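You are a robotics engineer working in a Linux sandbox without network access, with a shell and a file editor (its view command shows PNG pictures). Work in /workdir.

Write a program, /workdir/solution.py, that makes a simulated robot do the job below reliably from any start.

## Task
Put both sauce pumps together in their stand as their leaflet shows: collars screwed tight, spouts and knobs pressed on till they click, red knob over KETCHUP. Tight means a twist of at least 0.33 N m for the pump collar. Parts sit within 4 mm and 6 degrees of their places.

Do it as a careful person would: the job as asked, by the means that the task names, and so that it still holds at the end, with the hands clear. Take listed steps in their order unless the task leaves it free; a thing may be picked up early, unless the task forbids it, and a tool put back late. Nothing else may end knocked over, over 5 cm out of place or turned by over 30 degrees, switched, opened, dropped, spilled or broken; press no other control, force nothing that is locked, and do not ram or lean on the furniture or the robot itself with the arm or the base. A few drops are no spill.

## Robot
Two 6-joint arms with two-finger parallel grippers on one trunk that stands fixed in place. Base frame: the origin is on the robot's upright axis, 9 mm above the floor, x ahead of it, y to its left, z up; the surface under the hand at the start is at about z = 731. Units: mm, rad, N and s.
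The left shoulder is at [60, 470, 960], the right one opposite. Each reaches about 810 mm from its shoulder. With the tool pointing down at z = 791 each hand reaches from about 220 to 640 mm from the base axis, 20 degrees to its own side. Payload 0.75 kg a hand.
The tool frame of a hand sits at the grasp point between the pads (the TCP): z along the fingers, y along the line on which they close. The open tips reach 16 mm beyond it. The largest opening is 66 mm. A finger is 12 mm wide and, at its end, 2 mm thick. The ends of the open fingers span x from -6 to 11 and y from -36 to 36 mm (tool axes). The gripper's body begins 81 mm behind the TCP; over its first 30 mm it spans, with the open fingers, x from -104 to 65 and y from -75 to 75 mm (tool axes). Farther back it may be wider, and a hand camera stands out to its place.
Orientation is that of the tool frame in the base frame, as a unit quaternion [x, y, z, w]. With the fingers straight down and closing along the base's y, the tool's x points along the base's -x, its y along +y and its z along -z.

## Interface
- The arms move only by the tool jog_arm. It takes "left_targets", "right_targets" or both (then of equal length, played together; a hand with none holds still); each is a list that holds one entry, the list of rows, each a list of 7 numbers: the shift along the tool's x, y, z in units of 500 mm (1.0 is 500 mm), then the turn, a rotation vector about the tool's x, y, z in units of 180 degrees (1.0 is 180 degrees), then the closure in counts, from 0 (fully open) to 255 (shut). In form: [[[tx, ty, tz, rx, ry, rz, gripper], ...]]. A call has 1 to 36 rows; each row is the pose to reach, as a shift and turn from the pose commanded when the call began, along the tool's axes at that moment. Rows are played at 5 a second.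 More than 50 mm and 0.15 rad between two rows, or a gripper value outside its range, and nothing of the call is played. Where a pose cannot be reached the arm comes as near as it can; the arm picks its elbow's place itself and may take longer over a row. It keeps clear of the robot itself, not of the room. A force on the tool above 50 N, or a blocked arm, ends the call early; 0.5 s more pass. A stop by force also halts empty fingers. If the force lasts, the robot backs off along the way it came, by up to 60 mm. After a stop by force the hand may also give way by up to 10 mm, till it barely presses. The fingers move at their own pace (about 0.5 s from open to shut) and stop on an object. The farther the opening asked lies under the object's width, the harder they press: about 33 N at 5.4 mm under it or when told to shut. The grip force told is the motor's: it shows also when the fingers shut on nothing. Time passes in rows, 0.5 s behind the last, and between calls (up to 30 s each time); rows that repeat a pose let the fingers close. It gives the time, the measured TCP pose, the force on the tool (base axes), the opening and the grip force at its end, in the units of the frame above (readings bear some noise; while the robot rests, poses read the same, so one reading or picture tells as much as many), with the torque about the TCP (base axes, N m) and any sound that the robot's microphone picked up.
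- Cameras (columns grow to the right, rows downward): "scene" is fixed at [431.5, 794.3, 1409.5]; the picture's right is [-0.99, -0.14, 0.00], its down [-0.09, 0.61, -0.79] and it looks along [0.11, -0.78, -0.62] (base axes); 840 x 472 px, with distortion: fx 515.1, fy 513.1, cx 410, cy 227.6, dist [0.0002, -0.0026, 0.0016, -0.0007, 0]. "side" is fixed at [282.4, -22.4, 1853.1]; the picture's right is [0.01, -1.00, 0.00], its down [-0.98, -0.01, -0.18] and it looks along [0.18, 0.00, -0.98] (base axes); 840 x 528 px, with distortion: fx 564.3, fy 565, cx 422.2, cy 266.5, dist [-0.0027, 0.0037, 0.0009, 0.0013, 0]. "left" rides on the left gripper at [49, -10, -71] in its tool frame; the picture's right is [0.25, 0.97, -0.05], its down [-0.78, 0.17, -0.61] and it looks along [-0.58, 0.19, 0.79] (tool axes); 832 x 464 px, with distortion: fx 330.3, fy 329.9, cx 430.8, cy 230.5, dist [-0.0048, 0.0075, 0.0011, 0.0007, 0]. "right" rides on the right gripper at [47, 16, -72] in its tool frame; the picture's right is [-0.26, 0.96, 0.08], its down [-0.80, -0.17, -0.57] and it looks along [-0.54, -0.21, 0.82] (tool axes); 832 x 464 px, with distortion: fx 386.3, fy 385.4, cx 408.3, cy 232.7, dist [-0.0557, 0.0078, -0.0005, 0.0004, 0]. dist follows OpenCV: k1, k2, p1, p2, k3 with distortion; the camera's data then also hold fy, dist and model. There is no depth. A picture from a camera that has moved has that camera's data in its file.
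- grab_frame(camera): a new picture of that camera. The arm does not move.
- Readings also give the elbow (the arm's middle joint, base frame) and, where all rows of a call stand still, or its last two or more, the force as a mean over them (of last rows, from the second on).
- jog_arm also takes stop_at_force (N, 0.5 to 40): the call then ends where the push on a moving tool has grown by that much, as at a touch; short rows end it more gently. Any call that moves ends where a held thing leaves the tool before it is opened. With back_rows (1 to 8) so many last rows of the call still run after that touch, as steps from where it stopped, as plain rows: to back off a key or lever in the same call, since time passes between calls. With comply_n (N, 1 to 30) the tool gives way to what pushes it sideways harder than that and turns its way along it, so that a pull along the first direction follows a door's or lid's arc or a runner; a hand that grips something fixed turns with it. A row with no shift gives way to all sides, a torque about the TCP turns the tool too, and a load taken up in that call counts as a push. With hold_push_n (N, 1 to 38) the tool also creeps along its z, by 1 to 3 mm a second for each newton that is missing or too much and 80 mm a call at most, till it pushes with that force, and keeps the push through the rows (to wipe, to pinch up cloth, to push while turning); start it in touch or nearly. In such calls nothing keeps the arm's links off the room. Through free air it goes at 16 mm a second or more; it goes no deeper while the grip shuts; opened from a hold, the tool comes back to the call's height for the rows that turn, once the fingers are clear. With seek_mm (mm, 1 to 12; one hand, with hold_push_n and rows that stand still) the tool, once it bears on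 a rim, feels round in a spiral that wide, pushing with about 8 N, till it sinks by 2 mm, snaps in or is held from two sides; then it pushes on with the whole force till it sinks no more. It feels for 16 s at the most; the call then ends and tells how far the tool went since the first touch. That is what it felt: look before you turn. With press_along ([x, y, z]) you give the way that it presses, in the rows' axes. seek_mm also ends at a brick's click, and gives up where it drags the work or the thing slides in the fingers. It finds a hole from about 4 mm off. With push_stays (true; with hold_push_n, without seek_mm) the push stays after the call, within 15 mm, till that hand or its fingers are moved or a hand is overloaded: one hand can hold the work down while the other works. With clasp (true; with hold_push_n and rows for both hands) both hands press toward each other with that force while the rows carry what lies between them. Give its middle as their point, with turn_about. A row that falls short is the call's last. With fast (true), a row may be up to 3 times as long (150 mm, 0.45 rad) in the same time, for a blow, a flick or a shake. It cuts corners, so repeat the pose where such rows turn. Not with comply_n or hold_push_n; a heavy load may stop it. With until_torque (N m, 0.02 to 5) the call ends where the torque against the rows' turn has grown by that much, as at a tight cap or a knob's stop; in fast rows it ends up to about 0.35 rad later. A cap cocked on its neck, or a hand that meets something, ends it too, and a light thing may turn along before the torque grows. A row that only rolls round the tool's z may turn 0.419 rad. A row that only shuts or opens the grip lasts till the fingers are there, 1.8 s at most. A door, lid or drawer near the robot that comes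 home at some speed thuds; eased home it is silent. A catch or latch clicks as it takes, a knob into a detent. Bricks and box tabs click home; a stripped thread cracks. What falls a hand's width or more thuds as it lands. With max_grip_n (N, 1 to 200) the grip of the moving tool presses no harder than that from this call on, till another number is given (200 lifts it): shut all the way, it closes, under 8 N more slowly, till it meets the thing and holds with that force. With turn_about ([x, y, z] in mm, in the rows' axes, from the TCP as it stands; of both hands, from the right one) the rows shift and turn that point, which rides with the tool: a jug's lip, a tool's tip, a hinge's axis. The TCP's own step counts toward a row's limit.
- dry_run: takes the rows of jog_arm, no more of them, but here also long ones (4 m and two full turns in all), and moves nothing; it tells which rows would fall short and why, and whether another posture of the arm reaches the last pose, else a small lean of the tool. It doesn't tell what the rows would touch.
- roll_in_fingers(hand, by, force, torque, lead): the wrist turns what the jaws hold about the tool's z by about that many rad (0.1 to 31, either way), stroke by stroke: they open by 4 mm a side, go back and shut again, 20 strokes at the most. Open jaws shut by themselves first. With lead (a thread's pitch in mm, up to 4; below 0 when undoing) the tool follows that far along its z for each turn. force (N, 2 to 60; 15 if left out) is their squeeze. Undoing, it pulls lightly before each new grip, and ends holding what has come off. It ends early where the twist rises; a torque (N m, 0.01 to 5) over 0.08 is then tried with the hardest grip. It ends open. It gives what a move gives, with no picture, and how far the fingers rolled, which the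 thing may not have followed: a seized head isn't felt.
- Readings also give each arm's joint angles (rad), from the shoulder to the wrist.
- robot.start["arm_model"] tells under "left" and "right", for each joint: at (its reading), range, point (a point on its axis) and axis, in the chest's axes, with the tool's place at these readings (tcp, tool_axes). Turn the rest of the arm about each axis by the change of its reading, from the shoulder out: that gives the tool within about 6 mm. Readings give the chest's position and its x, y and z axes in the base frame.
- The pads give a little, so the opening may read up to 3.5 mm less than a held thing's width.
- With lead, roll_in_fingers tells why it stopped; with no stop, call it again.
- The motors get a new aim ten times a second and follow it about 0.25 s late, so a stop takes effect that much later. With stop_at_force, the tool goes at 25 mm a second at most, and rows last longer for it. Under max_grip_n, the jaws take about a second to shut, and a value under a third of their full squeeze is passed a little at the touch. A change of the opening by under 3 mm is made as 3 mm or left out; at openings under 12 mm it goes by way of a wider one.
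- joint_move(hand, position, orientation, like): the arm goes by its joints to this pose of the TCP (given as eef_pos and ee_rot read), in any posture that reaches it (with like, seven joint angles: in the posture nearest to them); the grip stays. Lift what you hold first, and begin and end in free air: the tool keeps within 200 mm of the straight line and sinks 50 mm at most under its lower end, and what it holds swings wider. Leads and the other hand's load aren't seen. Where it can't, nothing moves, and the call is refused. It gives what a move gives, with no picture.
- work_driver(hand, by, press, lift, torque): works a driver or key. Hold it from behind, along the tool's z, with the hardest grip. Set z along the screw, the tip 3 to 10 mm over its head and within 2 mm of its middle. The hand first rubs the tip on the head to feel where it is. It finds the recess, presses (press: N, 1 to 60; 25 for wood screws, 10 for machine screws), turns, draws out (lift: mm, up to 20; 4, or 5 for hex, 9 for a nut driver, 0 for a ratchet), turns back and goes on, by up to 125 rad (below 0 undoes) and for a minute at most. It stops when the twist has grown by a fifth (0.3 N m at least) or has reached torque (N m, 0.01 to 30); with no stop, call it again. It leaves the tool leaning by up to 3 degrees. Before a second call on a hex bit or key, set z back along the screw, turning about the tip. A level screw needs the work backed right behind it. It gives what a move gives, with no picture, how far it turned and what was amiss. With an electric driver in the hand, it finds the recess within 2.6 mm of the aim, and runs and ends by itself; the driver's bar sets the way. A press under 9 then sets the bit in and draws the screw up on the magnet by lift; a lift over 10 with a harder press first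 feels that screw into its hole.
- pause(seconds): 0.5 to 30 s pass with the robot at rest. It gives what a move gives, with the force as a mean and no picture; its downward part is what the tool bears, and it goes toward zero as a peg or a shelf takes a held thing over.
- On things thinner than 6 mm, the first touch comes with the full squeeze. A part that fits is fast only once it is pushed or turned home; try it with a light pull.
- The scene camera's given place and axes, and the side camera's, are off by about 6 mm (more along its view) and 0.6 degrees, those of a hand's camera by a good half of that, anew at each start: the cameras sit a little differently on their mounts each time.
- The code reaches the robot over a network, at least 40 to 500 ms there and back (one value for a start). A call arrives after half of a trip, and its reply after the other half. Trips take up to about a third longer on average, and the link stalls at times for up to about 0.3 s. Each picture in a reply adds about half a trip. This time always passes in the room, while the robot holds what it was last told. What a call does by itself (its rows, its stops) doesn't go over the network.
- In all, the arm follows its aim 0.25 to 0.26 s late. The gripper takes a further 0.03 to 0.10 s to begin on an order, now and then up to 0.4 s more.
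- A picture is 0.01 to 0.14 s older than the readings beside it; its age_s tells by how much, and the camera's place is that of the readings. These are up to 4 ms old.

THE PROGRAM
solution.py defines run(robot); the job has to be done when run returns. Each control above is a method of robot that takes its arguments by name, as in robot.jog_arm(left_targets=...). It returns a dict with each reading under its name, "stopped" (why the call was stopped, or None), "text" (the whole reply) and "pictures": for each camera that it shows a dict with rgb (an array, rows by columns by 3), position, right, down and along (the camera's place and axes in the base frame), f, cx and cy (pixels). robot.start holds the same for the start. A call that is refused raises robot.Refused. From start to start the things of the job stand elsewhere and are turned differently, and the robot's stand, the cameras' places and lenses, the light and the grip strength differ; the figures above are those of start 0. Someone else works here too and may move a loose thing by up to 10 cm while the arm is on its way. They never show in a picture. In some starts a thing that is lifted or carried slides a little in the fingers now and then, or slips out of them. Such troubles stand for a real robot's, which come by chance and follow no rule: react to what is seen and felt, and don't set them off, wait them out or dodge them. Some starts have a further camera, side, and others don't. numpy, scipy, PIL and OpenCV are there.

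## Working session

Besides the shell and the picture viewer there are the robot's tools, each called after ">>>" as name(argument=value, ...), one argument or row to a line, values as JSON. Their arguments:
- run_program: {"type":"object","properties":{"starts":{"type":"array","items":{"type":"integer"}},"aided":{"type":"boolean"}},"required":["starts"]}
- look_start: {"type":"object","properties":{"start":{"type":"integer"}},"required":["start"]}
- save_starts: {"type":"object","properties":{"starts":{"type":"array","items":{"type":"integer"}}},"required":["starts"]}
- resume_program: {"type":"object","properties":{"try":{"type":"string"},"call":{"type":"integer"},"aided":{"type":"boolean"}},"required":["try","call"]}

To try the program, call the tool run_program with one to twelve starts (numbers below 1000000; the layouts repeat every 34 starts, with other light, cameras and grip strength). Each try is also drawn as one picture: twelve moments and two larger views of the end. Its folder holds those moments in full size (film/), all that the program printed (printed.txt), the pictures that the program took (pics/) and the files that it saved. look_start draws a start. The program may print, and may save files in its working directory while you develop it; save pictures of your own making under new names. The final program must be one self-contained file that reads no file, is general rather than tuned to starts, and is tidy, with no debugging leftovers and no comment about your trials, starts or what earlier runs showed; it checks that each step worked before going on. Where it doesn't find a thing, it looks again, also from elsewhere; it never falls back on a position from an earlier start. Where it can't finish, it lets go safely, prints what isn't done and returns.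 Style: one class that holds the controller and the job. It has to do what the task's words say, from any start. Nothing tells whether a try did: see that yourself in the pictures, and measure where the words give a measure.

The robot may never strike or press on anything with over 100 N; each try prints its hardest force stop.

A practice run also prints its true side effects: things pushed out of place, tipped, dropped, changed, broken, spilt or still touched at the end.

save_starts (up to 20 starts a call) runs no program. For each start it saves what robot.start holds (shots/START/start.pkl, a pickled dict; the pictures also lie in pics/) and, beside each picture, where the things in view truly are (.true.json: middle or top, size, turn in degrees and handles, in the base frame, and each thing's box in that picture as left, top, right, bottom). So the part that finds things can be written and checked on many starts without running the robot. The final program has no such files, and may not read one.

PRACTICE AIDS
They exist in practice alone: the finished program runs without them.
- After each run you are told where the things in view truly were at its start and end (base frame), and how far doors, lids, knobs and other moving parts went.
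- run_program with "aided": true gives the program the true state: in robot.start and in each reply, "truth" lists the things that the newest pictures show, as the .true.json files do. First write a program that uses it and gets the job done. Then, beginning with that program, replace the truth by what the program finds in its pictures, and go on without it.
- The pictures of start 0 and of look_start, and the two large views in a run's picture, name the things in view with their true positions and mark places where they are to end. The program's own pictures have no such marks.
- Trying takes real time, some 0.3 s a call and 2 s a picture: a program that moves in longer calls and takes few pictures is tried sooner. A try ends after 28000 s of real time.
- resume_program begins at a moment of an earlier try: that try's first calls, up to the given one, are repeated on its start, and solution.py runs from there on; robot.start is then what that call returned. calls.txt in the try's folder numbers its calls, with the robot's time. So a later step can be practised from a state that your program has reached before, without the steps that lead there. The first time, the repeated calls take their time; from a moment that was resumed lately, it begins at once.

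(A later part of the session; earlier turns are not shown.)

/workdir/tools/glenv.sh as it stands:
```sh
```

```bash
cd /workdir && . tools/env.sh && python tools/mock.py 30 2>&1 | tail -4; ls shots | tr '\n' ' '; cat code/d_parts.py
```

```text
  File "/workdir/tools/view.py", line 9, in items_of
    with open(path,'rb') as f:
         ~~~~^^^^^^^^^^^
FileNotFoundError: [Errno 2] No such file or directory: '/workdir/boot/shots_30/looks.pkl'
0 1 10 11 12 13 14 15 16 17 18 19 2 20 21 22 23 24 25 26 27 28 29 3 30 31 32 33 34 35 36 37 38 39 4 40 41 42 43 44 45 46 47 48 49 5 50 51 52 53 6 7 8 9 # ------------------------------------------------------------------------------------------------ the parts

TABLE_Z, ROUND = -10, 24
COMPASS = about(Z, 2.4 * np.arange(96)) @ about(Y, np.arccos(np.linspace(-.99, .99, 96))) @ Z


def solid(z0, z1, outer=0, inner=-9999, at=(0, 0), half=(0, 0)):
    """What lies between two heights and between two distances from a rectangle."""
    return Record(at=np.array([*at, (z0 + z1) / 2], "f"), half=np.array([*half, (z1 - z0) / 2], "f"),
                  inner=inner, outer=outer)


def distance_to(body, points):
    def corner(a, b):
        return np.hypot(np.maximum(a, 0), np.maximum(b, 0)) + np.minimum(np.maximum(a, b), 0)

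    x, y, z = (np.abs(points[..., k] - body.at[k]) - body.half[k] for k in range(3))
    radius = corner(x, y)
    return corner(np.maximum(radius - body.outer, body.inner - radius), z)


SOLIDS = {
    "stand": [solid(0, 84.2, half=(59.4, 111.8)), solid(0, 11.5, 0, -2.9, (TRAY_X, 0), (31.6, 107)),
              solid(0, 8.1, at=(-32.6, 0), half=(92, 111.8))],
    "mat": [solid(0, height, outer, at=(x, y)) for x, y, outer, _, height in HOLDERS],
    "ground": [solid(-99, -1.5, at=(-19.9, 0), half=(159.9, 410.2)), solid(-999, TABLE_Z - 1.5, half=(999, 999))],
    "leaflets": [solid(0, 315, at=(95, 0), half=(105, 480))],
    "platform": [solid(0, 838, half=(205, 720))],
    "pan": [solid(0, 14, 5, 2.1, half=(21.5, 95)), solid(0, 3, 4, half=(21.5, 95))],
    "grate": [solid(0, 16, 0, -2.5, half=(21.5, 94.5)), solid(8, 16, half=(21.5, 94.5))],
    "jar": [solid(0, 92, 7, 4.4, half=(43, 38)), solid(0, 3, 6, half=(43, 38))],
    "lid": [solid(6, 8.1, half=(52, 47)), solid(0, 6, 0, -2, half=(45.5, 40.5)),
            solid(8, 24.6, 18.9, at=(NECK_X, 0)), solid(8, 22.5, 10.4, at=(SOCKET_X, 0))],
    "barrel": [solid(0, 85, 13.7), solid(85, 95, 17.5, 12)],
    "ball": [solid(0, 16, 7.5)],
    "spring": [solid(0, 50, 10)],
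    "plunger": [solid(0, 13, 10.3), solid(13, 73, 5.9)],
    "collar": [solid(0, 26.5, 24.4)],
    "knob": [solid(0, 15, 13.9), solid(15, 30, 21)],
    "spout": [solid(14.3, 33, 8.5), solid(0, 52, 4.65), solid(47.6, 57, 4.65, at=(-30, 0), half=(26, 0)),
              solid(33.7, 50, 4.65, at=(-62, 0))],
}


def grips(point, width, azimuths=(0,), tilts=range(-170, 181, 10), banks=(0,), beyond=8, lowest=-99, cost=0, play=9):
    """Grips that pinch a part at a point, with the tips so far beyond it but not under a lowest height.

    Each is (pose of the tips in the part, width, opening on the way there, cost); the angles are in degrees.
    """
    found = []
    for azimuth, tilt, bank in itertools.product(azimuths, tilts, banks):
        T = pose(tool_axes(azimuth * DEG, tilt * DEG, bank * DEG), point) @ pose(at=beyond * Z)
        rise = max(lowest - T[2, 3] + 5 * abs(T[2, 0]), 0)
        for extra, more in ((play, 0), (.6 * play, .8))[:1 + (play > 6)]:
            found.append((shifted(T, rise * Z), width, min(width + 2 * extra, WIDE_OPEN), cost + more))
    return found


def edge_grips(x, y, thickness):
    """Grips on both faces of a flat part at a point of its edge."""
    found = grips((np.hypot(x, y), 0, thickness / 2), thickness, (90,), range(-60, 61, 15), (90,), beyond=3, cost=4, play=6)
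    return [(pose(about(Z, np.arctan2(y, x))) @ tips, *rest) for tips, *rest in found]


def resting(shape, ups):
    """Poses in which a mesh touches the ground over the origin, each with one of some directions pointing up."""
    return np.array([pose(R, -(R @ shape.middle) * [1, 1, 0] - (shape.V @ R[2]).min() * Z)
                     for R in (aligning(np.array(up, float), Z) for up in ups)])


def visibility(shape, dots):
    """For each direction of the compass, which of some dots on a mesh can be seen from there."""
    found = []
    for way in COMPASS:
        M = pose(aligning(way, -Z), 250 * Z) @ pose(at=-shape.middle)
        points = apply(M, dots)
        found.append(cast([(shape, M)], points / points[:, 2:])[0] > points[:, 2] - .5)
    return np.array(found)


def part_kind(name, host, seat, mouth, drop, turns, ups, holds, pushes=()):
    """What is known of a kind of part.

    It belongs at a seat in its host. On the way down it first meets the assembly at the height of its mouth
    above that seat, and it is let go at the height of its drop. It looks the same so many times in a turn about
    z, and it can rest with any of the ups pointing up. It is carried with one of the holds and put in with up to its
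    force, after which it may stand proud by some mm; a push fit is then pressed home with one of the pushes.
    """
    shape, random = MESHES[name], np.random.default_rng(0)
    likes = pose(about(Z, np.arange(turns) * 2 * np.pi / turns))
    flips = {"ball": np.arange(0, 71, 10), "spring": np.array([0, 180])}.get(name, np.zeros(1))
    likes = (likes[:, None] @ swung(np.eye(4), about(Y, -flips * DEG), shape.middle)).reshape(-1, 4, 4)
    corners = shape.V[shape.F]
    area = norm(np.cross(corners[:, 1] - corners[:, 0], corners[:, 2] - corners[:, 0]))
    share = area / np.bincount(shape.labels, area)[shape.labels] ** .7
    face = np.searchsorted(np.cumsum(share), (np.arange(96) + .5) / 96 * share.sum())
    dots = (corners[face] * random.dirichlet([1, 1, 1], 96)[..., None]).sum(1)
    cloud = (corners[:, None] * random.dirichlet([.4] * 3, (len(corners), 24))[..., None]).sum(2).reshape(-1, 3)
    cloud = cloud[np.unique((cloud / (3 + shape.radius / 6)).round(), True, axis=0)[1]]
    pieces = np.unique(ALIKE[shape.labels])
    extremes = [V[(V @ COMPASS[::3].T).argmax(0)] for V in (corners[ALIKE[shape.labels] == piece].reshape(-1, 3) for piece in pieces)]
    worth = np.full(256, .3 if name == "stand" else -.15)
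    worth[[L.room, L.mat]], worth[[L.robot, BEYOND]], worth[np.isin(ALIKE, ALIKE[shape.labels])] = -1, 0, .6
    holds, pushes = (Record(**dict(zip(("tips", "widths", "openings", "costs"), map(np.array, zip(*rows))))) if rows else None
                     for rows in (holds, pushes))
    return Record(name=name, host=host, seat=np.array(seat, float), mouth=mouth, drop=drop, turns=turns, likes=likes,
                  proud={"plunger": 36, "collar": 15, "knob": 9, "spout": 10}.get(name, 2.6),
                  force={"plunger": 35, "knob": 7, "spout": 7}.get(name, 0),
                  bays=(0,) if name in ("pan", "grate") else (1, -1), rests=resting(shape, ups), shape=shape,
                  worth=worth, pieces=pieces, corners=np.array(extremes), dots=dots, names=shape.labels[face], visible=visibility(shape, dots), cloud=cloud, holds=holds, pushes=pushes)


LEANS, BELOW, AROUND = range(-70, 71, 5), range(115, 246, 5), range(0, 360, 15)
TIPPED = [(*side, rise) for side in ((1, 0), (-1, 0), (0, 1), (0, -1)) for rise in (.85, .5)]
KINDS = {kind.name: kind for kind in (
    part_kind("pan", "stand", (TRAY_X, 0, 8.2), 3.3, 0, 2, [Z, -Z, X],
              sum((grips((-25.1, y, 10), 2.8, (90, 270), LEANS, lowest=5.5, cost=abs(y) / 15, play=5)
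                   for y in (-40, -20, 0, 20, 40)), grips((0, 98.6, 10), 2.8, (0, 180), LEANS, lowest=5.5, cost=6, play=5))
              + sum((grips((0, y, 6), 53, (90, 270), beyond=3, cost=3, play=6) for y in (-30, 0, 30)), [])
              + edge_grips(21, 0, 14)),
    part_kind("grate", "pan", (0, 0, 3.3), 10.7, 5, 2, [Z, -Z, X],
              sum((grips((0, y, 13), 43, (90, 270), LEANS, lowest=8, cost=abs(y) / 10, play=5)
                   + grips((0, y, 6), 43, (90, 270), BELOW, beyond=4, play=5) for y in (-40, -20, 0, 20, 40)), [])
              + grips((20.2, 0, 2), 2.5, (90, 270), BELOW, beyond=2, cost=4, play=5)
              + edge_grips(18, 0, 16)),
    part_kind("jar", "stand", (0, BAY_Y, 8.2), 76, 0, 2, [Z, X, Y],
              grips((48.8, 0, 87), 2.4, (90, 270), LEANS, lowest=80.5, play=6)
              + grips((0, 43.8, 87), 2.4, (0, 180), LEANS, lowest=80.5, play=6)),
    part_kind("lid", "jar", (0, 0, 86.3), 6, 0, 1, [Z],
              grips((NECK_X, 0, 19), 37.4, AROUND, range(-40, 61, 10), beyond=7, lowest=10.5)
              + sum((grips((x, y, -1.3), 2, (0, 180), BELOW, beyond=3, play=6) for x in (-20, 0, 20) for y in (39.5, -39.5)), [])
              + edge_grips(0, 39, 8) + edge_grips(0, -39, 8) + edge_grips(45, 0, 8) + edge_grips(-46, 0, 8)),
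    part_kind("barrel", "lid", (NECK_X, 0, -60.4), 85, 7, ROUND, [Z, (1, 0, .046), -Z],
              grips((0, 0, 90), 35, beyond=9, lowest=81) + grips((0, 0, 90), 35, beyond=2, cost=4)),
    part_kind("ball", "barrel", (0, 0, 6.7), 91, 91, ROUND, [Z],
              grips((0, 0, 8), 16, tilts=(0,), beyond=5.5) + grips((0, 0, 8), 16, tilts=(0,), beyond=2.5, cost=4, play=4)),
    part_kind("spring", "barrel", (0, 0, 8.3), 86.7, 60, ROUND, [Z, X],
              grips((0, 0, 41), 20, beyond=7.5) + grips((0, 0, 41), 20, beyond=2.5, cost=4, play=4)),
    part_kind("plunger", "barrel", (0, 0, 58.4), 36.6, 0, ROUND, [Z, (1, 0, -.075)],
              grips((0, 0, 58), 11.8, beyond=9) + grips((0, 0, 50), 11.8, beyond=5.5, cost=1)
              + grips((0, 0, 7), 20.6, beyond=2.5, cost=4, play=4),
              grips((0, 0, 63), 11.8, beyond=9)),
    part_kind("collar", "lid", (NECK_X, 0, 12.3), 59, 8, ROUND, [Z, X, -Z],
              grips((0, 0, 15), 48.6, beyond=8)),
    part_kind("knob", "plunger", (0, 0, 60), 13, 2, ROUND, [Z, X, -Z, (.9, 0, .43)],
              grips((0, 0, 21), 42, beyond=8),
              grips((3, 0, 0), 0, tilts=range(10, 61, 10), beyond=0, lowest=31, play=0)),
    part_kind("spout", "lid", (SOCKET_X, 0, 8.2), 14.3, 2, 1, [(.08, 1, -.035), (.08, -1, -.035), Z],
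              sum((grips((x, 0, 52.3), 9.3, banks=(90, -90), beyond=3.8, cost=5, play=7) for x in (-20, -40)),
                  grips((0, 0, 26), 17, AROUND, range(-90, 91, 10), beyond=6.5)),
              sum((grips((6.5, 0, 0), 9.3, (azimuth,), range(10, 81, 10), beyond=0, lowest=34.5, cost=abs(azimuth) / 3, play=6)
                   for azimuth in range(-20, 21, 5)), [])),
)}
LONG, HIDDEN = ("pan", "grate"), ("ball", "spring")
STAND = part_kind("stand", "mat", (0, 0, 0), 0, 0, 1, [Z], ())


def nearest_like(kind, W, like, scale=1):
    """Of the poses in which a part looks as at W, the one that is turned most like another."""
    if kind.name == "ball":
        return shifted(like, apply(W - like, kind.shape.middle * scale))
    poses = W @ stretched(kind.likes, scale)
    W = poses[(poses[:, :3, :3] * like[:3, :3]).sum((1, 2)).argmax()]
    return W @ pose(about(Z, heading(inverse(W) @ like))) if kind.turns == ROUND else W


def turned_round(kind, rests):
    """Some poses of a part, each turned about z by steps until it looks the same again."""
    return np.array([pose(about(Z, azimuth * DEG)) @ rest for rest in rests
                     for azimuth in range(0, 360 // kind.turns if abs(rest[2, 2]) > .99 else 360, 30)])


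def distinct(kind, poses, apart, most):
    """The first few of some poses of a part that differ by more than an angle, or by a like shift."""
    found, middle, ball = [], pose(at=kind.dots.mean(0)), kind.name == "ball"
    while len(poses) and len(found) < most:
        found.append(poses[0])
        twins = poses[0] @ kind.likes[:1 if ball else None] @ middle
        turned = np.einsum("aij,bij->ab", poses[:, :3, :3], twins[:, :3, :3]).max(1) < 1 + 2 * np.cos(apart)
        poses = poses[turned & (not ball) | (norm((poses @ middle - twins[0])[:, :3, 3]) > 30 * apart)]
    return np.array(found)


def likeness(kind, poses, views):
    """How well the labels in some views agree with a part at each of some poses in the mat's frame."""
    total = 0
    for view in views:
        M = inverse(view.camera.T) @ poses
        points = apply(M, kind.dots)
        rows, columns = pixels_at(view, flattened(points))
        found, clear = view.labels[rows, columns], points[..., 2] < view.depth[rows, columns] + 4
        front = clear & kind.visible[((inverse(M)[..., :3, 3] - kind.shape.middle) @ COMPASS.T).argmax(-1)]
        total = (total + (kind.worth[found] * clear).sum(-1) / (clear.sum(-1) + 2)
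                 + .6 * (front & (found == kind.names)).sum(-1) / (front.sum(-1) + 1))
    return total


def coverage(kind, poses, views):
    """How well a part at each of some poses covers the hints in some views: pixels on the borders of its labels."""
    total, ways = 0, about(Z, np.arange(12) * np.pi / 6)[:, :2, 0].T.astype("f")
    for view in views:
        points = apply(inverse(view.camera.T) @ poses[:, None], kind.corners).astype("f")
        nearest = points[..., 2].min(2)[:, view.pieces]
        outside = (view.hints @ ways - (flattened(points) @ ways).max(2)[:, view.pieces]).max(2) * nearest
        shows = (nearest > 15) & (nearest < view.depth[pixels_at(view, view.hints)] + 4)
        total = total + (shows / (1 + outside.clip(0) / (1 + kind.shape.radius / 25))).sum(1) / 40
    return total


def backed(T, by):
    """A tool pose drawn back, half along the fingers and half along z, but not along the line on which they close."""
    up = Z - T[..., :3, 1] * T[..., 2, 1:2]
    return shifted(T, unit(up * np.sign(.3 - T[..., 2, 2:3]) - T[..., :3, 2]) * by)
```

```bash
cd /workdir && . tools/env.sh && cat > dev.json <<'E'
{"minutes": 40, "patience": 170, "until": "barrel",
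 "per": {"171": {"miss": [["pan",0,15,-6,0],["grate",0,20,-8,0],["jar",12,0,-8,0],["lid",0,10,-8,0]]},
         "172": {"miss": [["pan",-10,0,-6,0],["grate",-10,0,-8,0],["jar",0,0,-8,15],["lid",-10,0,-8,0]]},
         "174": {"miss": [["pan",-6,0,-6,7],["grate",-5,5,-8,7],["jar",-15,8,-8,0],["lid",0,0,-8,15]]},
         "175": {"miss": [["pan",-4,-40,-6,0],["grate",-3,-45,-8,0],["jar",0,-12,-8,0],["lid",12,5,-8,0]]}}}
E
cat solution.py; cat code/f_move.py code/g_plan.py
```

```text
import sys
sys.path[:0] = ['/workdir/tools']


def run(robot):
    import dev
    dev.run(robot)
    # ----------------------------------------------------------------------------------------------- moving

    def note_pose(self, arm, reading, q):
        arm.reading, arm.q = reading, joints(arm.shoulder, reading, q)[0] if abs(q[4]) > .05 else q

    def listen(self, reply):
        self.clicks += any(sound in reply.get("text", "").partition("heard")[2] for sound in ("click", "snap"))
        return reply

    def note(self, reply):
        for arm in self.arms:
            at, quaternion, angles, arm.width, arm.force, arm.moment = (np.array(reply[f"{arm.hand}_{name}"]) for name in (
                "eef_pos", "ee_rot", "joint angles", "gripper_width", "contact_force", "moment"))
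            self.note_pose(arm, pose(Rotation.from_quat(quaternion).as_matrix(), at),
                           np.delete(angles, 2) * np.where([1, 0, 0, 1, 0, 1], -SIDE[arm.hand], 1))
        self.moves += 1
        self.listen(reply)

    def play(self, arm, aims, pushing=False):
        """Sets the fingers, then commands the tool through poses; those of a push may lie out of reach."""
        rows, arm.last_opening = [arm.aim] * (1 + 2 * (arm.opening != arm.last_opening)), arm.opening
        for aim in aims:
            last, step = rows[-1], gap(rows[-1], aim)
            count = int(max(norm(step[:3]) / .14, norm(step[3:]) / 47)) + 1
            rows += [nudged(last, step * (k + 1) / count) for k in range(count)]
        while len(rows) > 1:
            steps = gap(np.eye(4), inverse(arm.aim) @ np.array(rows[1:37]))
            steps = steps[np.cumsum(norm(steps[:, :3]) > 2.9) == 0]
            targets = np.c_[steps[:, 3:] / 500, steps[:, :3] / np.pi, [round(255 - 255 * arm.opening / WIDE_OPEN)] * len(steps)]
            reply = self.robot.jog_arm(**{f"{arm.hand}_targets": [targets.tolist()]}, max_grip_n=arm.squeeze)
            self.note(reply)
            rows = rows[len(steps):]
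            arm.aim = rows[0]
            if reply["stopped"] or "out of reach" in reply["text"] or norm((arm.aim - arm.reading)[:3, 3]) > 80:
                for each in self.arms:
                    each.aim, each.in_step = each.reading, False
                if pushing and not reply["stopped"]:
                    return
                raise RuntimeError(f"the {arm.hand} arm was {reply['stopped'] or 'left short of its aim'}")

    def drive(self, arm, path, push=None):
        """Takes the joints along a path, making up for sag and friction; in touch, with a push (N) at the tips."""
        if not arm.in_step:
            self.hop(arm, arm.q)
        path = np.array(path) - self.offsets[arm.slot]
        (sag, play), steps, ways = sag_and_play(path), np.diff(np.r_[arm.q[None], path], axis=0), [np.zeros(6)]
        moving = np.abs(steps).sum(0) > LEAST_MOVE
        for step in steps:
            ways.append(np.clip(ways[-1] + 2 * step / LEAST_MOVE, -1, 1) * moving)
        aims = path - sag + ways[1:] * play + arm.trim
        if push is not None:
            aims += [np.r_[np.cross(apply(links(arm.shoulder, q)[3], TIPS), push), push] @ joint_twists(arm.shoulder, q)
                     / STIFFNESS for q in path]
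        self.play(arm, links(arm.shoulder, np.r_[aims, aims[-1:]])[3], push is not None)
        if push is None and abs(arm.q[4]) > .15:
            free = span(links(arm.shoulder, path[-1])[3], arm.reading, 100) < 4
            arm.trim = np.clip(.85 * arm.trim + .3 * (path[-1] - arm.q) * moving * free, -.25 * DEG, .25 * DEG)

    def reach(self, arm, T, near=None):
        return joints(arm.shoulder, T @ inverse(arm.tool.T), self.angles(arm) if near is None else near)

    def trace(self, arm, tools):
        """The joint angles that take the tool on through a row of poses."""
        path = [self.angles(arm)]
        for T in tools:
            path.append(self.reach(arm, T, path[-1])[0].clip(JOINT_LOW - .06, JOINT_HIGH + .06))
        if span(links(arm.shoulder, path[-1])[3] @ arm.tool.T, tools[-1]) > 1 + span(tools[0], tools[-1]) / 8:
            raise RuntimeError(f"the {arm.hand} arm does not reach that far")
        return path[1:]

    def glide(self, arm, T, pace=10, push=None):
        """Moves the tool in a straight line, by about so many mm a row; gives the step that is then missing."""
        here = self.pose_of(arm.tool)
        self.drive(arm, self.trace(arm, nudged(here, np.outer(eased(span(here, T) / pace), gap(here, T)))), push)
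        return gap(self.pose_of(arm.tool), T)

    def close_in(self, arm, T, within=1., pace=10):
        """Glides and corrects until the tool is within so many mm of the pose; tells whether the way was free."""
        for _ in range(4):
            missing = self.glide(arm, T, pace)
            if norm(missing * [60, 60, 60, 1, 1, .5]) < within:
                return True
            if norm(missing[3:]) > 7:
                break
        return norm(missing[3:]) < 3.5

    def wiggle(self, arm, T):
        """Presses lightly toward a pose while the tool circles, so that a part slips off a rim and into its hole."""
        angles = np.arange(18) * .8
        circle = np.c_[np.cos(angles), np.sin(angles), 0 * angles] * np.interp(angles, [0, 10, angles[-1]], [1, 3, 0])[:, None]
        self.drive(arm, self.trace(arm, shifted(T, circle)), -Z)

    def open_to(self, arm, opening):
        arm.opening = min(opening, WIDE_OPEN)
        self.play(arm, [])

    def room(self, tools, balls, obstacles, far):
        """For each solid and each tool pose, how far it stays from balls that ride with the tool, up to far."""
        groups = np.pad(balls, ((0, -len(balls) % 16), (0, 0)), "edge").reshape(-1, 16, 4).astype("f")
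        centres, found = groups[..., :3].mean(1), [np.full(len(tools), far, "f")]
        reach = (norm(groups[..., :3] - centres[:, None]) + groups[..., 3]).max(1) + far
        for shape, W, size in obstacles:
            M = (inverse(W) @ tools / size).astype("f")
            coarse = apply(M, centres).astype("f")
            for body in SOLIDS[shape]:
                i, j = np.nonzero(distance_to(body, coarse) * size < reach)
                if len(i):
                    points = groups[j, :, :3] @ M[i, :3, :3].swapaxes(1, 2) + M[i, None, :3, 3]
                    found.append(found[0].copy())
                    np.minimum.at(found[-1], i, (distance_to(body, points) * size - groups[j, :, 3]).min(1))
        return np.array(found)

    def obstacles(self, but=None):
        return [("platform", np.eye(4), 1), ("ground", self.pose_of(self.mat), self.scale)] + [
            (frame.shape, self.pose_of(frame), self.scale) for frame in self.frames
            if frame.shape in SOLIDS and frame.known and frame is not but and not (frame.parent and frame.parent.arm)]

    def clearance(self, part, poses, obstacles, far):
        """How near a part comes to some obstacles at any of some poses, up to far."""
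        return self.room(poses, np.insert(part.kind.cloud * self.scale, 3, 0, axis=1), obstacles, far).min()

    def load(self, arm):
        """Balls round a hand and what it holds, in the tool's frame."""
        balls = hand_balls(max(arm.width, arm.opening))
        if arm.held:
            balls = np.r_[balls, np.insert(apply(scaled(arm.held.T, self.scale), arm.held.kind.cloud), 3, 3, axis=1)]
        return balls

    def apart(self, arm, path, others):
        """For each posture of an arm, how far it stays from the other arm in any of its postures."""
        found = []
        for one, postures in ((arm, path), (arm.other, others)):
            balls = [(0, 0, -5, 40), (0, 40, -70, 55), (0, -40, -70, 55), (40, 0, -90, 42), (-70, 0, -120, 50),
                     (0, 0, -135, 50), (0, 0, -200, 55)]
            if one.held:
                balls.append((*apply(one.held.T, one.held.kind.shape.middle), one.held.kind.shape.radius))
            balls, (_, fore, _, tool) = np.array(balls), links(one.shoulder, np.array(postures))
            found += [np.concatenate([apply(tool, balls[:, :3]), apply(fore, np.outer([60, 150, 230], X))], 1),
                      np.r_[balls[:, 3], 55, 55, 55]]
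        own, radii, theirs, their_radii = found
        return (norm(own[:, :, None, None] - theirs) - radii[:, None, None] - their_radii).min((1, 2, 3))

    def routes(self, arm, start, goal):
        """Ways from one posture to another, the plainest first."""
        def raised(q, height):
            tool = links(arm.shoulder, q)[3][:3, 3]
            return q - np.eye(6)[1] * max(height - tool[2], 0) / max(norm(tool - arm.shoulder), 300)

        heights = links(arm.shoulder, np.array([start, goal]))[3][:, 2, 3]
        for height in heights.min() + np.array([0, 30, 60, 100, 140, 190, 250, 320]):
            yield [start, raised(start, height), raised((start + goal) / 2, height), raised(goal, height), goal]
        for number in range(60):
            via = [raised(q, height + self.random.uniform(20, 200)) + self.random.normal(0, number / 300, 6)
                   for q, height in zip((start, goal), heights)]
            between = arm.parked + self.random.random() * ((via[0] + via[1]) / 2 - arm.parked)
            yield np.clip([start, via[0], between, via[1], goal], JOINT_LOW + [0, 0, .35, 0, 0, 0], JOINT_HIGH)

    def travel(self, arm, goal, other_is_busy=False):
        """Takes an arm to a posture on a way that keeps clear of everything; the other arm makes room unless it is busy."""
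        if arm.opening > arm.last_opening:
            wanted, arm.opening = arm.opening, arm.last_opening
            self.get_clear(arm, 10 + (wanted - arm.opening) / 2)
            arm.opening = wanted
        start, balls, obstacles, best = self.angles(arm), self.load(arm), self.obstacles(), (np.inf,)
        if norm(goal - start) < .01:
            return
        for stops in self.routes(arm, start, goal):
            path = joint_line(stops, .018)
            tools = links(arm.shoulder, path)[3]
            room, way = self.room(tools, balls, obstacles, 30).min(0), np.r_[0, np.cumsum(span(tools[1:], tools[:-1], 100))]
            need = np.minimum(min(room[0], 8) - 2 + .2 * way, min(room[-1], 8) - 2 + .2 * (way[-1] - way)).clip(None, 28)
            lack = ((need - room) / (need.clip(0) + 6)).max(initial=0)
            if room.min() >= min(room[0], room[-1], 5) - 2:
                best = min(best, (way[-1] + 1500 * lack, path, room), key=lambda found: found[0])
            if not lack:
                break
        if not np.isfinite(best[0]):
            raise RuntimeError(f"the {arm.hand} arm finds no free way")
        _, path, room = best
        gaps = self.apart(arm, path, [self.angles(arm.other)])
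        if gaps.min() < min(gaps[0] - 3, 15) and goal is not arm.parked:
            if other_is_busy:
                return
            self.park(arm.other)
        changes = np.diff(path, axis=0)
        stretched_wrist = (np.abs(path[1:, 4]) < .2) & (norm(changes[:, 3:]) > .003)
        cuts = np.diff(stretched_wrist) | stretched_wrist[1:] & (norm(np.diff(changes, axis=0)) > .01)
        for leg in np.split(np.arange(len(changes)), np.flatnonzero(cuts) + 1):
            if stretched_wrist[leg[0]]:
                with contextlib.suppress(self.robot.Refused):
                    self.hop(arm, path[leg[-1] + 1] - self.offsets[arm.slot])
                    continue
            self.cruise(arm, path[leg[0]:leg[-1] + 2], room[leg[0]:leg[-1] + 2])

    def cruise(self, arm, path, room):
        """Drives along a path, slowly at its ends, with a part in hand and where there is little room."""
        tools = links(arm.shoulder, path)[3]
        steps = np.maximum(span(tools[1:], tools[:-1], 335), 200 * np.abs(np.diff(path, axis=0)).max(1)) + 1e-6
        way = np.cumsum(steps) - steps / 2
        pace = np.minimum(5 * np.sqrt(np.minimum(way, steps.sum() - way)), 5 + 1.3 * np.minimum(room[1:], room[:-1]).clip(0))
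        rows = np.r_[0, np.cumsum(steps / pace.clip(None, 26 if arm.held else 50))]
        marks = np.linspace(0, rows[-1], int(rows[-1]) + 2)[1:]
        self.drive(arm, np.transpose([np.interp(marks, rows, angles) for angles in path.T]))

    def hop(self, arm, q):
        """An absolute move by the joints: it passes a stretched wrist, and afterward the commanded pose is known exactly."""
        aim = links(arm.shoulder, q - sag_and_play(q)[0])[3]
        like = np.insert(q * np.where([1, 0, 0, 1, 0, 1], -SIDE[arm.hand], 1), 2, 0)
        self.note(self.robot.joint_move(hand=arm.hand, position=aim[:3, 3].tolist(), like=like.tolist(),
                                        orientation=Rotation.from_matrix(aim[:3, :3]).as_quat().tolist()))
        arm.aim, arm.in_step = aim, span(links(arm.shoulder, q)[3], arm.reading) < 30
        if not arm.in_step:
            raise RuntimeError(f"the {arm.hand} arm was held up")

    def park(self, arm):
        self.travel(arm, arm.parked)

    def make_room(self, arm, postures):
        if self.apart(arm, postures, [self.angles(arm.other)]).min() < 15:
            self.park(arm.other)

    def watch(self, arm, point, others=(), rise=30, nearest=170):
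        """Puts an empty hand where its camera sees a point from about so many degrees above, clear of the other's postures."""
        if arm.held:
            return False
        radial, others = np.arctan2(*(point - arm.shoulder)[1::-1]), [*others, self.angles(arm.other)]
        aside, above, distance = (grid.ravel() for grid in np.meshgrid(
            np.arange(-60, 61, 15), np.arange(15, 76, 10), nearest + np.array([0, 40, 90, 160])))
        R = tool_axes(radial + aside * DEG, (52 - above) * DEG)
        eyes = point - R @ arm.mount[:3, 2] * distance[:, None]
        postures, margin = self.reach(arm, pose(R, eyes - R @ arm.mount[:3, 3]), np.zeros(6))
        cost = np.abs(aside) / 40 + np.abs(above - rise) / 15 + distance / 60 + 99 * (margin < .03)
        arm.opening, tools = WIDE_OPEN, links(arm.shoulder, postures)[3]
        cost += 99 * (self.room(tools, self.load(arm), self.obstacles(), 30).min(0) < 28)
        cost += (99 if len(others) > 1 else 2) * (self.apart(arm, postures, others) < 18)
        ring = point + 14 * np.array([X, Y, -X, -Y, 0 * Z])
        bodies = [(MESHES[shape], scaled(W, size)) for shape, W, size in self.obstacles() if shape in MESHES]
        bodies += [(MESHES["finger"], self.pose_of(finger)) for finger in arm.other.fingers]
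        for k in itertools.takewhile(lambda k: cost[k] < min(cost.min() + 9, 60), np.argsort(cost)):
            to_camera = inverse(tools[k] @ arm.mount)
            points = apply(to_camera, ring)
            cost[k] += (cast([(shape, to_camera @ W) for shape, W in bodies], points / points[:, 2:])[0]
                        < points[:, 2] - 30).sum() + self.random.random() / 2 - 9
        if cost.min() > 50:
            return False
        self.travel(arm, postures[cost.argmin()], len(others) > 1)
        return span(tools[cost.argmin()], self.pose_of(arm.tool)) < 40

    # --------------------------------------------------------------------------------------------- planning

    def grips_of(self, holds):
        return stretched(holds.tips, self.scale) @ pose(at=-TIPS)

    def crowding(self, tools, openings, obstacles, lenient=False):
        """The cost of being near to things, at tool poses and on the way there."""
        cost = np.zeros(len(tools))
        for back, opening in itertools.product((0, 14, 34), np.unique(openings)):
            i = np.flatnonzero((openings == opening) & np.isfinite(cost))
            room = self.room(backed(tools[i], back), hand_balls(opening * self.scale), obstacles, 12)
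            cost[i] = np.maximum(cost[i], np.where(room < .5 - 2 * lenient, np.inf,
                                                   8 * np.exp(-room.clip(-2) / 2.5) - .06).sum(0))
        return cost

    def strain(self, arm, tools, lift, lenient=False):
        """The cost of tool poses to an arm that must also lift them and draw them back."""
        cost, i = np.full(len(tools), np.inf), np.flatnonzero(tools[:, 2, 2] < .1)
        i = i[norm(tools[i, :3, 3] - HAND * tools[i, :3, 2] - arm.shoulder) < norm(UPPER_ARM) + FOREARM]
        q, margin = joints(arm.shoulder, tools[i])
        moved, margins = joints(arm.shoulder, np.array([shifted(tools[i], lift * Z), backed(tools[i], 45)]), q)
        margin, bend = np.minimum(margin, margins.min(0)), (np.r_[q[None], moved][..., 4] * np.sign(q[:, 4])).min(0)
        cost[i] = np.where(margin < -.03 * lenient, np.inf, 1.5 * np.exp(-margin.clip(-1) / .06) + 6 * np.exp(-bend.clip(0) / .14)
                           + .15 * (q[:, 3] ** 2 + q[:, 5] ** 2) + 2 * (1 + tools[i, 2, 2]) ** 2)
        return cost

    def holds(self, arm, part, places, grips, openings, lift, lenient=False):
        """For each place of a part and each grip, the least cost of holding it so, and the tool's pose."""
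        tools = places[:, None, None] @ stretched(part.kind.likes, self.scale) @ grips[:, None]
        shape, tools = tools.shape[:3], tools.reshape(-1, 4, 4)
        cost = self.strain(arm, tools, lift, lenient)
        i = np.flatnonzero(np.isfinite(cost))
        cost[i] += self.crowding(tools[i], np.broadcast_to(openings[:, None], shape).ravel()[i], self.obstacles(part),
                                 lenient)
        best = cost.reshape(shape).argmin(2) + np.arange(0, len(cost), shape[2]).reshape(shape[:2])
        return cost[best], tools[best]

    def spots(self, part, tipped=False):
        """Poses in which a part can be laid down: in the open, a spout also in a holder, at a pinch just as it is held.

        A tipped part is stood on its edge so that it settles right side up.
        """
        kind, mat, obstacles, arm = part.kind, self.pose_of(self.mat), self.obstacles(part), part.parent.arm
        rests = kind.rests[:2 if kind.turns == ROUND or kind.name == "spout" else 1]
        if tipped:
            rests = resting(kind.shape, TIPPED)
        if arm and arm.tries > 3:
            R, balls = (inverse(mat) @ self.pose_of(part))[:3, :3], self.load(arm)
            lowest = (apply(pose(R) @ inverse(part.T), balls[:, :3])[:, 2] - balls[:, 3]).min()
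            rests = [pose(R, -(R @ kind.shape.middle) * [1, 1, 0] - lowest / self.scale * Z)]

        def room(poses, balls, *ignored):
            things = [thing for thing in obstacles if thing[0] not in ("ground", *ignored)]
            return self.room(mat @ stretched(poses, self.scale), np.insert(balls, 3, 0, axis=1), things, rim + 70).min(0)

        points = np.array(list(itertools.product(range(-290, 100, 15), range(-400, 401, 20), [0.])))
        points[:, 2], rim = self.ground(points), min(kind.shape.radius, 65) + 12
        points = points[np.ptp(self.ground(points[:, None] + rim * np.array([X, Y, -X, -Y, 0 * Z])), axis=1) == 0]
        openness = room(pose(at=points), np.outer([10, 60], Z))
        points = points[np.unique([(norm(apply(mat, points)[:, :2] - wish) - 5 * openness).argmin()
                                   for wish in ((340, 0), (380, 260), (380, -260))])]
        poses = (pose(at=points)[:, None] @ turned_round(kind, rests)).reshape(-1, 4, 4)
        poses = poses[(np.ptp(self.ground(apply(poses, kind.cloud)), axis=1) == 0) & (room(poses, kind.cloud) > 15)]
        if kind.name == "spout":
            upright = np.array([pose(about(Z, azimuth * DEG), (x, y, 0)) for x, y, *_ in HOLDERS[3::5]
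                                for azimuth in range(0, 360, 30)])
            poses = np.r_[poses, upright[room(upright, kind.cloud, "mat") > 10]]
        return mat @ stretched(poses, self.scale)

    def plan(self, part, goals, patience):
        """The cost, arm and grip for taking a part to one of some poses, and the spot where it is laid down first, if any."""
        kind, grips, openings = part.kind, self.grips_of(part.kind.holds), part.kind.holds.openings
        own = kind.holds.costs + part.shunned + self.crowding(grips, openings, [(kind.name, np.eye(4), self.scale)]) / 2

        def costs(places, lift, wanted):
            found = np.full((len(places), 2, len(grips)), np.inf)
            for number, arm in enumerate(self.arms):
                i = np.flatnonzero(np.isfinite(np.broadcast_to(wanted, (2, len(grips)))[number]))
                if len(i) and len(places):
                    found[:, number, i] = self.holds(arm, part, places, grips[i], openings[i], lift)[0]
            return found

        start = costs(self.pose_of(part)[None], 35, own)[0] + own
        end = costs(goals, kind.mouth - kind.drop + 14, own).min(0, initial=np.inf)
        totals, spots = (start + end)[None], []
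        if not totals.min() < start.min() + (end + own).min() + patience and np.isfinite(start.min() + end.min()):
            spots = self.spots(part)
            for wanted in (np.minimum(start, end), own):
                between, onward = costs(spots, 30, wanted), end
                for _ in range(3):
                    via = between + (between + own + onward).min((1, 2), keepdims=True) + patience
                    onward = np.minimum(end, via.min(0, initial=np.inf))
                totals = start + np.r_[end[None], via]
                if totals.min() < 30 + patience:
                    break
        spot, number, grip = np.unravel_index(totals.argmin(), totals.shape)
        return Record(cost=totals.min(), arm=self.arms[number], grip=grip, spot=spots[spot - 1] if spot else None)
```

>>> run_program(
  starts=[171,172,174,175],
  aided=true,
)

```text
start 171: the program ran to its end; ended at 988 s after 440 calls; force stops 0; side effects: none; picture: runs/027_start171/film.png
truly, at the start (base frame, mm): drip pan middle [426.0, 138.0, 765.0], turned -110.0 degrees; drip grate middle [450.0, -305.0, 766.0], turned 89.0 degrees; pump barrel middle [525.0, 214.0, 804.0], turned -126.0 degrees; valve ball middle [538.0, 289.0, 766.0], turned -65.0 degrees; pump spring middle [504.0, 296.0, 782.0], turned -37.0 degrees; pump plunger middle [446.0, -10.0, 793.0], turned -144.0 degrees; sauce jar middle [669.0, 130.0, 802.0], turned -78.0 degrees; pump lid middle [672.0, 336.0, 770.0], turned 158.0 degrees; pump barrel middle [437.0, -101.0, 804.0], turned -172.0 degrees; valve ball middle [566.0, -261.0, 766.0], turned 109.0 degrees; pump spring middle [570.0, -436.0, 782.0], turned -151.0 degrees; pump plunger middle [434.0, -165.0, 793.0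], turned 129.0 degrees; sauce jar middle [657.0, -243.0, 802.0], turned -22.0 degrees; pump lid middle [642.0, -369.0, 770.0], turned -28.0 degrees; pump collar middle [544.0, 144.0, 771.0], turned -114.0 degrees; pump spout middle [444.0, 326.0, 760.0], turned 17.0 degrees
truly, at the end (base frame, mm): drip pan middle [503.0, -52.0, 773.0], turned -90.0 degrees; drip grate middle [502.0, -51.0, 777.0], turned 89.0 degrees; pump barrel middle [525.0, 214.0, 804.0], turned -126.0 degrees; valve ball middle [538.0, 289.0, 766.0], turned -65.0 degrees; pump spring middle [504.0, 296.0, 782.0], turned -37.0 degrees; pump plunger middle [401.0, -31.0, 762.0], turned -13.0 degrees; sauce jar middle [592.0, -1.0, 810.0], turned -91.0 degrees; pump lid middle [593.0, 0.0, 860.0], turned -91.0 degrees; pump barrel middle [352.0, -280.0, 794.0], turned 168.0 degrees; valve ball middle [566.0, -261.0, 766.0], turned 109.0 degrees; pump spring middle [570.0, -436.0, 782.0], turned -151.0 degrees; pump plunger middle [434.0, -165.0, 793.0], turned 129.0 degrees; sauce jar middle [590.0, -104.0, 810.0], turned 89.0 degrees; pump lid middle [590.0, -105.0, 860.0], turned -90.0 degrees; pump collar middle [544.0, 144.0, 771.0], turned -114.0 degrees; pump spout middle [444.0, 326.0, 760.0], turned 17.0 degrees
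Trouble: TEST MISS
Trouble: TEST MISS
Trouble: the grate cannot be reached
Trouble: the grate has moved
Trouble: the grate has moved
Trouble: the grate has moved
Trouble: the grate has moved
Trouble: the left arm does not reach that far
Trouble: the grate has moved
Trouble: TEST MISS
Trouble: TEST MISS
dev end
calls 440 time 986 cpu 192 seated 6

start 172: the program ran to its end; ended at 665 s after 341 calls; force stops 0; side effects: none; picture: runs/027_start172/film.png
truly, at the start (base frame, mm): drip pan middle [458.0, 159.0, 755.0], turned 76.0 degrees; drip grate middle [386.0, -369.0, 756.0], turned -98.0 degrees; pump barrel middle [574.0, 74.0, 794.0], turned -76.0 degrees; valve ball middle [637.0, 257.0, 756.0], turned 109.0 degrees; pump spring middle [551.0, 264.0, 773.0], turned 114.0 degrees; pump plunger middle [515.0, 271.0, 784.0], turned 76.0 degrees; sauce jar middle [668.0, 51.0, 793.0], turned 82.0 degrees; pump lid middle [676.0, 173.0, 760.0], turned 175.0 degrees; pump barrel middle [404.0, -87.0, 794.0], turned -177.0 degrees; valve ball middle [487.0, -429.0, 756.0], turned -20.0 degrees; pump spring middle [469.0, -307.0, 773.0], turned 156.0 degrees; pump plunger middle [425.0, -243.0, 784.0], turned -159.0 degrees; sauce jar middle [606.0, -324.0, 793.0], turned 84.0 degrees; pump lid middle [596.0, -458.0, 760.0], turned -147.0 degrees; pump collar middle [510.0, 78.0, 761.0], turned -178.0 degrees; pump spout middle [590.0, 213.0, 755.0], turned 3.0 degrees
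truly, at the end (base frame, mm): drip pan middle [469.0, -115.0, 763.0], turned 83.0 degrees; drip grate middle [468.0, -114.0, 768.0], turned -98.0 degrees; pump barrel middle [574.0, 74.0, 794.0], turned -76.0 degrees; valve ball middle [637.0, 257.0, 756.0], turned 109.0 degrees; pump spring middle [551.0, 264.0, 773.0], turned 114.0 degrees; pump plunger middle [515.0, 271.0, 784.0], turned 76.0 degrees; sauce jar middle [566.0, -74.0, 801.0], turned -97.0 degrees; pump lid middle [566.0, -73.0, 852.0], turned -97.0 degrees; pump barrel middle [405.0, -87.0, 794.0], turned -177.0 degrees; valve ball middle [487.0, -429.0, 756.0], turned -20.0 degrees; pump spring middle [469.0, -307.0, 773.0], turned 156.0 degrees; pump plunger middle [425.0, -242.0, 784.0], turned -159.0 degrees; sauce jar middle [553.0, -179.0, 801.0], turned 83.0 degrees; pump lid middle [552.0, -179.0, 852.0], turned -97.0 degrees; pump collar middle [510.0, 78.0, 761.0], turned -178.0 degrees; pump spout middle [590.0, 213.0, 755.0], turned 3.0 degrees
Trouble: the pan has slid in the grip
Trouble: the pan sits badly in the hand
Trouble: the pan sits badly in the hand
Trouble: TEST MISS
Trouble: the pan is not in its place
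Trouble: TEST MISS
Trouble: TEST MISS
Trouble: TEST MISS
dev end
calls 341 time 664 cpu 114 seated 6

start 174: the program ran to its end; ended at 493 s after 311 calls; force stops 0; side effects: none; picture: runs/027_start174/film.png
truly, at the start (base frame, mm): drip pan middle [400.0, 256.0, 755.0], turned 115.0 degrees; drip grate middle [391.0, -350.0, 756.0], turned 78.0 degrees; pump barrel middle [545.0, 125.0, 793.0], turned 13.0 degrees; valve ball middle [535.0, 240.0, 756.0], turned 150.0 degrees; pump spring middle [469.0, 137.0, 772.0], turned 71.0 degrees; pump plunger middle [415.0, 112.0, 783.0], turned -51.0 degrees; sauce jar middle [625.0, 162.0, 792.0], turned -57.0 degrees; pump lid middle [625.0, 287.0, 760.0], turned 94.0 degrees; pump barrel middle [541.0, -208.0, 793.0], turned -113.0 degrees; valve ball middle [561.0, -257.0, 756.0], turned -86.0 degrees; pump spring middle [589.0, -316.0, 772.0], turned 111.0 degrees; pump plunger middle [401.0, 53.0, 783.0], turned -151.0 degrees; sauce jar middle [635.0, -250.0, 792.0], turned -108.0 degrees; pump lid middle [619.0, -418.0, 760.0], turned -15.0 degrees; pump collar middle [392.0, -73.0, 761.0], turned 145.0 degrees; pump spout middle [500.0, 325.0, 755.0], turned -145.0 degrees
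truly, at the end (base frame, mm): drip pan middle [476.0, -42.0, 762.0], turned -91.0 degrees; drip grate middle [475.0, -43.0, 767.0], turned 90.0 degrees; pump barrel middle [545.0, 125.0, 793.0], turned 13.0 degrees; valve ball middle [535.0, 240.0, 756.0], turned 150.0 degrees; pump spring middle [469.0, 137.0, 772.0], turned 71.0 degrees; pump plunger middle [415.0, 112.0, 783.0], turned -51.0 degrees; sauce jar middle [563.0, 10.0, 799.0], turned -92.0 degrees; pump lid middle [564.0, 9.0, 849.0], turned -92.0 degrees; pump barrel middle [541.0, -208.0, 793.0], turned -113.0 degrees; valve ball middle [562.0, -257.0, 756.0], turned -86.0 degrees; pump spring middle [589.0, -316.0, 772.0], turned 111.0 degrees; pump plunger middle [401.0, 53.0, 783.0], turned -151.0 degrees; sauce jar middle [562.0, -93.0, 799.0], turned -91.0 degrees; pump lid middle [563.0, -93.0, 849.0], turned -91.0 degrees; pump collar middle [392.0, -73.0, 761.0], turned 145.0 degrees; pump spout middle [500.0, 325.0, 755.0], turned -145.0 degrees
Trouble: TEST MISS
Trouble: TEST MISS
Trouble: TEST MISS
Trouble: TEST MISS
dev end
calls 311 time 493 cpu 87 seated 6

start 175: the program ran to its end; ended at 653 s after 344 calls; force stops 0; side effects: none; picture: runs/027_start175/film.png
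truly, at the start (base frame, mm): drip pan middle [396.0, 92.0, 755.0], turned 94.0 degrees; drip grate middle [444.0, -414.0, 756.0], turned 94.0 degrees; pump barrel middle [531.0, 33.0, 796.0], turned -81.0 degrees; valve ball middle [413.0, 221.0, 756.0], turned 66.0 degrees; pump spring middle [397.0, -41.0, 773.0], turned 130.0 degrees; pump plunger middle [553.0, 137.0, 785.0], turned -167.0 degrees; sauce jar middle [623.0, 84.0, 794.0], turned -49.0 degrees; pump lid middle [625.0, 236.0, 761.0], turned -112.0 degrees; pump barrel middle [406.0, -218.0, 796.0], turned -96.0 degrees; valve ball middle [462.0, -538.0, 756.0], turned -130.0 degrees; pump spring middle [567.0, -410.0, 773.0], turned 52.0 degrees; pump plunger middle [411.0, -159.0, 785.0], turned -56.0 degrees; sauce jar middle [640.0, -329.0, 794.0], turned 149.0 degrees; pump lid middle [661.0, -466.0, 761.0], turned 67.0 degrees; pump collar middle [468.0, 57.0, 761.0], turned -129.0 degrees; pump spout middle [491.0, 203.0, 755.0], turned 4.0 degrees
truly, at the end (base frame, mm): drip pan middle [475.0, -147.0, 763.0], turned 95.0 degrees; drip grate middle [475.0, -149.0, 768.0], turned 96.0 degrees; pump barrel middle [531.0, 33.0, 796.0], turned -81.0 degrees; valve ball middle [413.0, 221.0, 756.0], turned 66.0 degrees; pump spring middle [397.0, -41.0, 773.0], turned 130.0 degrees; pump plunger middle [553.0, 137.0, 785.0], turned -167.0 degrees; sauce jar middle [563.0, -86.0, 802.0], turned -85.0 degrees; pump lid middle [563.0, -86.0, 854.0], turned -85.0 degrees; pump barrel middle [406.0, -218.0, 796.0], turned -96.0 degrees; valve ball middle [462.0, -538.0, 756.0], turned -130.0 degrees; pump spring middle [567.0, -410.0, 773.0], turned 52.0 degrees; pump plunger middle [411.0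, -159.0, 785.0], turned -55.0 degrees; sauce jar middle [570.0, -192.0, 802.0], turned 94.0 degrees; pump lid middle [571.0, -191.0, 854.0], turned -86.0 degrees; pump collar middle [468.0, 57.0, 761.0], turned -129.0 degrees; pump spout middle [491.0, 203.0, 755.0], turned 4.0 degrees
Trouble: the right arm was stopped in row 16 (right hand): the held thing left the tool; 
Trouble: TEST MISS
Trouble: TEST MISS
Trouble: TEST MISS
Trouble: TEST MISS
dev end
calls 344 time 652 cpu 105 seated 6
```

```bash
cd /workdir && . tools/env.sh; grep -n "xx\|edge_in\|nudge\|shove\|put_in" runs/027_start171/trace.txt | cut -c1-130 | sed -E 's/ +/ /g' | head -50; tail -1 /tmp/train11.log
```

```text
62: 22 37.8 put_in pan 0
88: 40 101.1 xx insert RuntimeError('TEST MISS')
111: 57 124.5 put_in grate 0
139: 76 170.5 xx insert RuntimeError('TEST MISS')
180: 93 215.0 edge_in grate#24 grate#0
181: 93 215.0 nudge grate#24 [[524.5 -64.6 781.4]] [[-2.9 -0.1 0. ]]
227: 106 242.1 edge_in grate#24 grate#0
228: 106 242.1 nudge grate#24 [[525.3 -65.8 781.6]] [[-4.9 -0.1 -0.2]]
243: 106 242.1 shove grate#24
244: 106 242.1 nudge grate#24 ([503.6 -23.2 780.9],[503.6 -23.2 780.9],[503.6 -23.2 780.9],[503.6 -23.2 780.9],[503.6 -23.2 78
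252: 109 255.0 xx approach RuntimeError('the grate has moved')
253: 109 255.0 xx nudge RuntimeError('the grate has moved')
254: 109 255.0 xx shove RuntimeError('the grate has moved')
261: 111 261.8 edge_in grate#24 grate#0
262: 111 261.8 nudge grate#24 [[502. 64.5 805.6]] [[ 0.1 -17.2 -4.6]]
269: 114 271.6 xx approach RuntimeError('the grate has moved')
270: 114 271.6 xx nudge RuntimeError('the grate has moved')
271: 114 271.6 xx edge_in RuntimeError('the grate has moved')
293: 122 288.0 edge_in grate#24 grate#0
294: 122 288.0 nudge grate#24 [[474.4 15.2 800.5]
328: 137 325.5 edge_in grate#24 grate#0
329: 137 325.5 nudge grate#24 [[525.3 -64.7 780.6]] [[-4.5 -0.1 -0. ]]
344: 137 325.5 shove grate#24
345: 137 325.5 nudge grate#24 ([503.6 -22.1 780.7],[503.6 -22.1 780.7],[503.6 -22.1 780.7],[503.6 -22.1 780.7],[503.6 -22.1 78
353: 140 340.0 xx approach RuntimeError('the grate has moved')
354: 140 340.0 xx nudge RuntimeError('the grate has moved')
355: 140 340.0 xx shove RuntimeError('the grate has moved')
390: 154 374.3 edge_in grate#24 grate#0
391: 154 374.3 nudge grate#24 [[525.1 -64.8 780.8]] [[-3.9 -0.1 -0. ]]
418: 168 404.1 edge_in grate#24 grate#0
419: 168 404.1 nudge grate#24 [[524.9 -64.5 780.7]] [[-4. -0.1 -0. ]]
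452: 185 442.3 edge_in grate#24 grate#0
453: 185 442.3 nudge grate#24 [[501.3 68.1 788.3]] [[ 0.2 -19.4 -1.1]]
458: 187 447.8 xx approach RuntimeError('the grate has moved')
459: 187 447.8 xx nudge RuntimeError('the grate has moved')
460: 187 447.8 xx edge_in RuntimeError('the grate has moved')
467: 189 453.4 edge_in grate#24 grate#0
468: 189 453.4 nudge grate#24 [[524.4 4.5 781.3]
478: 194 466.1 xx glide RuntimeError('the left arm does not reach that far')
479: 194 466.1 xx close_in RuntimeError('the left arm does not reach that far')
480: 194 466.1 xx approach RuntimeError('the left arm does not reach that far')
481: 194 466.1 xx nudge RuntimeError('the left arm does not reach that far')
482: 194 466.1 xx edge_in RuntimeError('the left arm does not reach that far')
489: 196 471.7 edge_in grate#24 grate#0
490: 196 471.7 nudge grate#24 [[501.1 51.4 787.4]] [[ 0. -3.1 -0.2]]
496: 198 477.9 xx approach RuntimeError('the grate has moved')
497: 198 477.9 xx nudge RuntimeError('the grate has moved')
498: 198 477.9 xx edge_in RuntimeError('the grate has moved')
528: 212 506.2 edge_in grate#24 grate#0
529: 212 506.2 nudge grate#24 [[501.5 67.7 788.5]] [[ 0.2 -19.3 -1.1]]
7459 [1.0036 0.7555] 2016
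```

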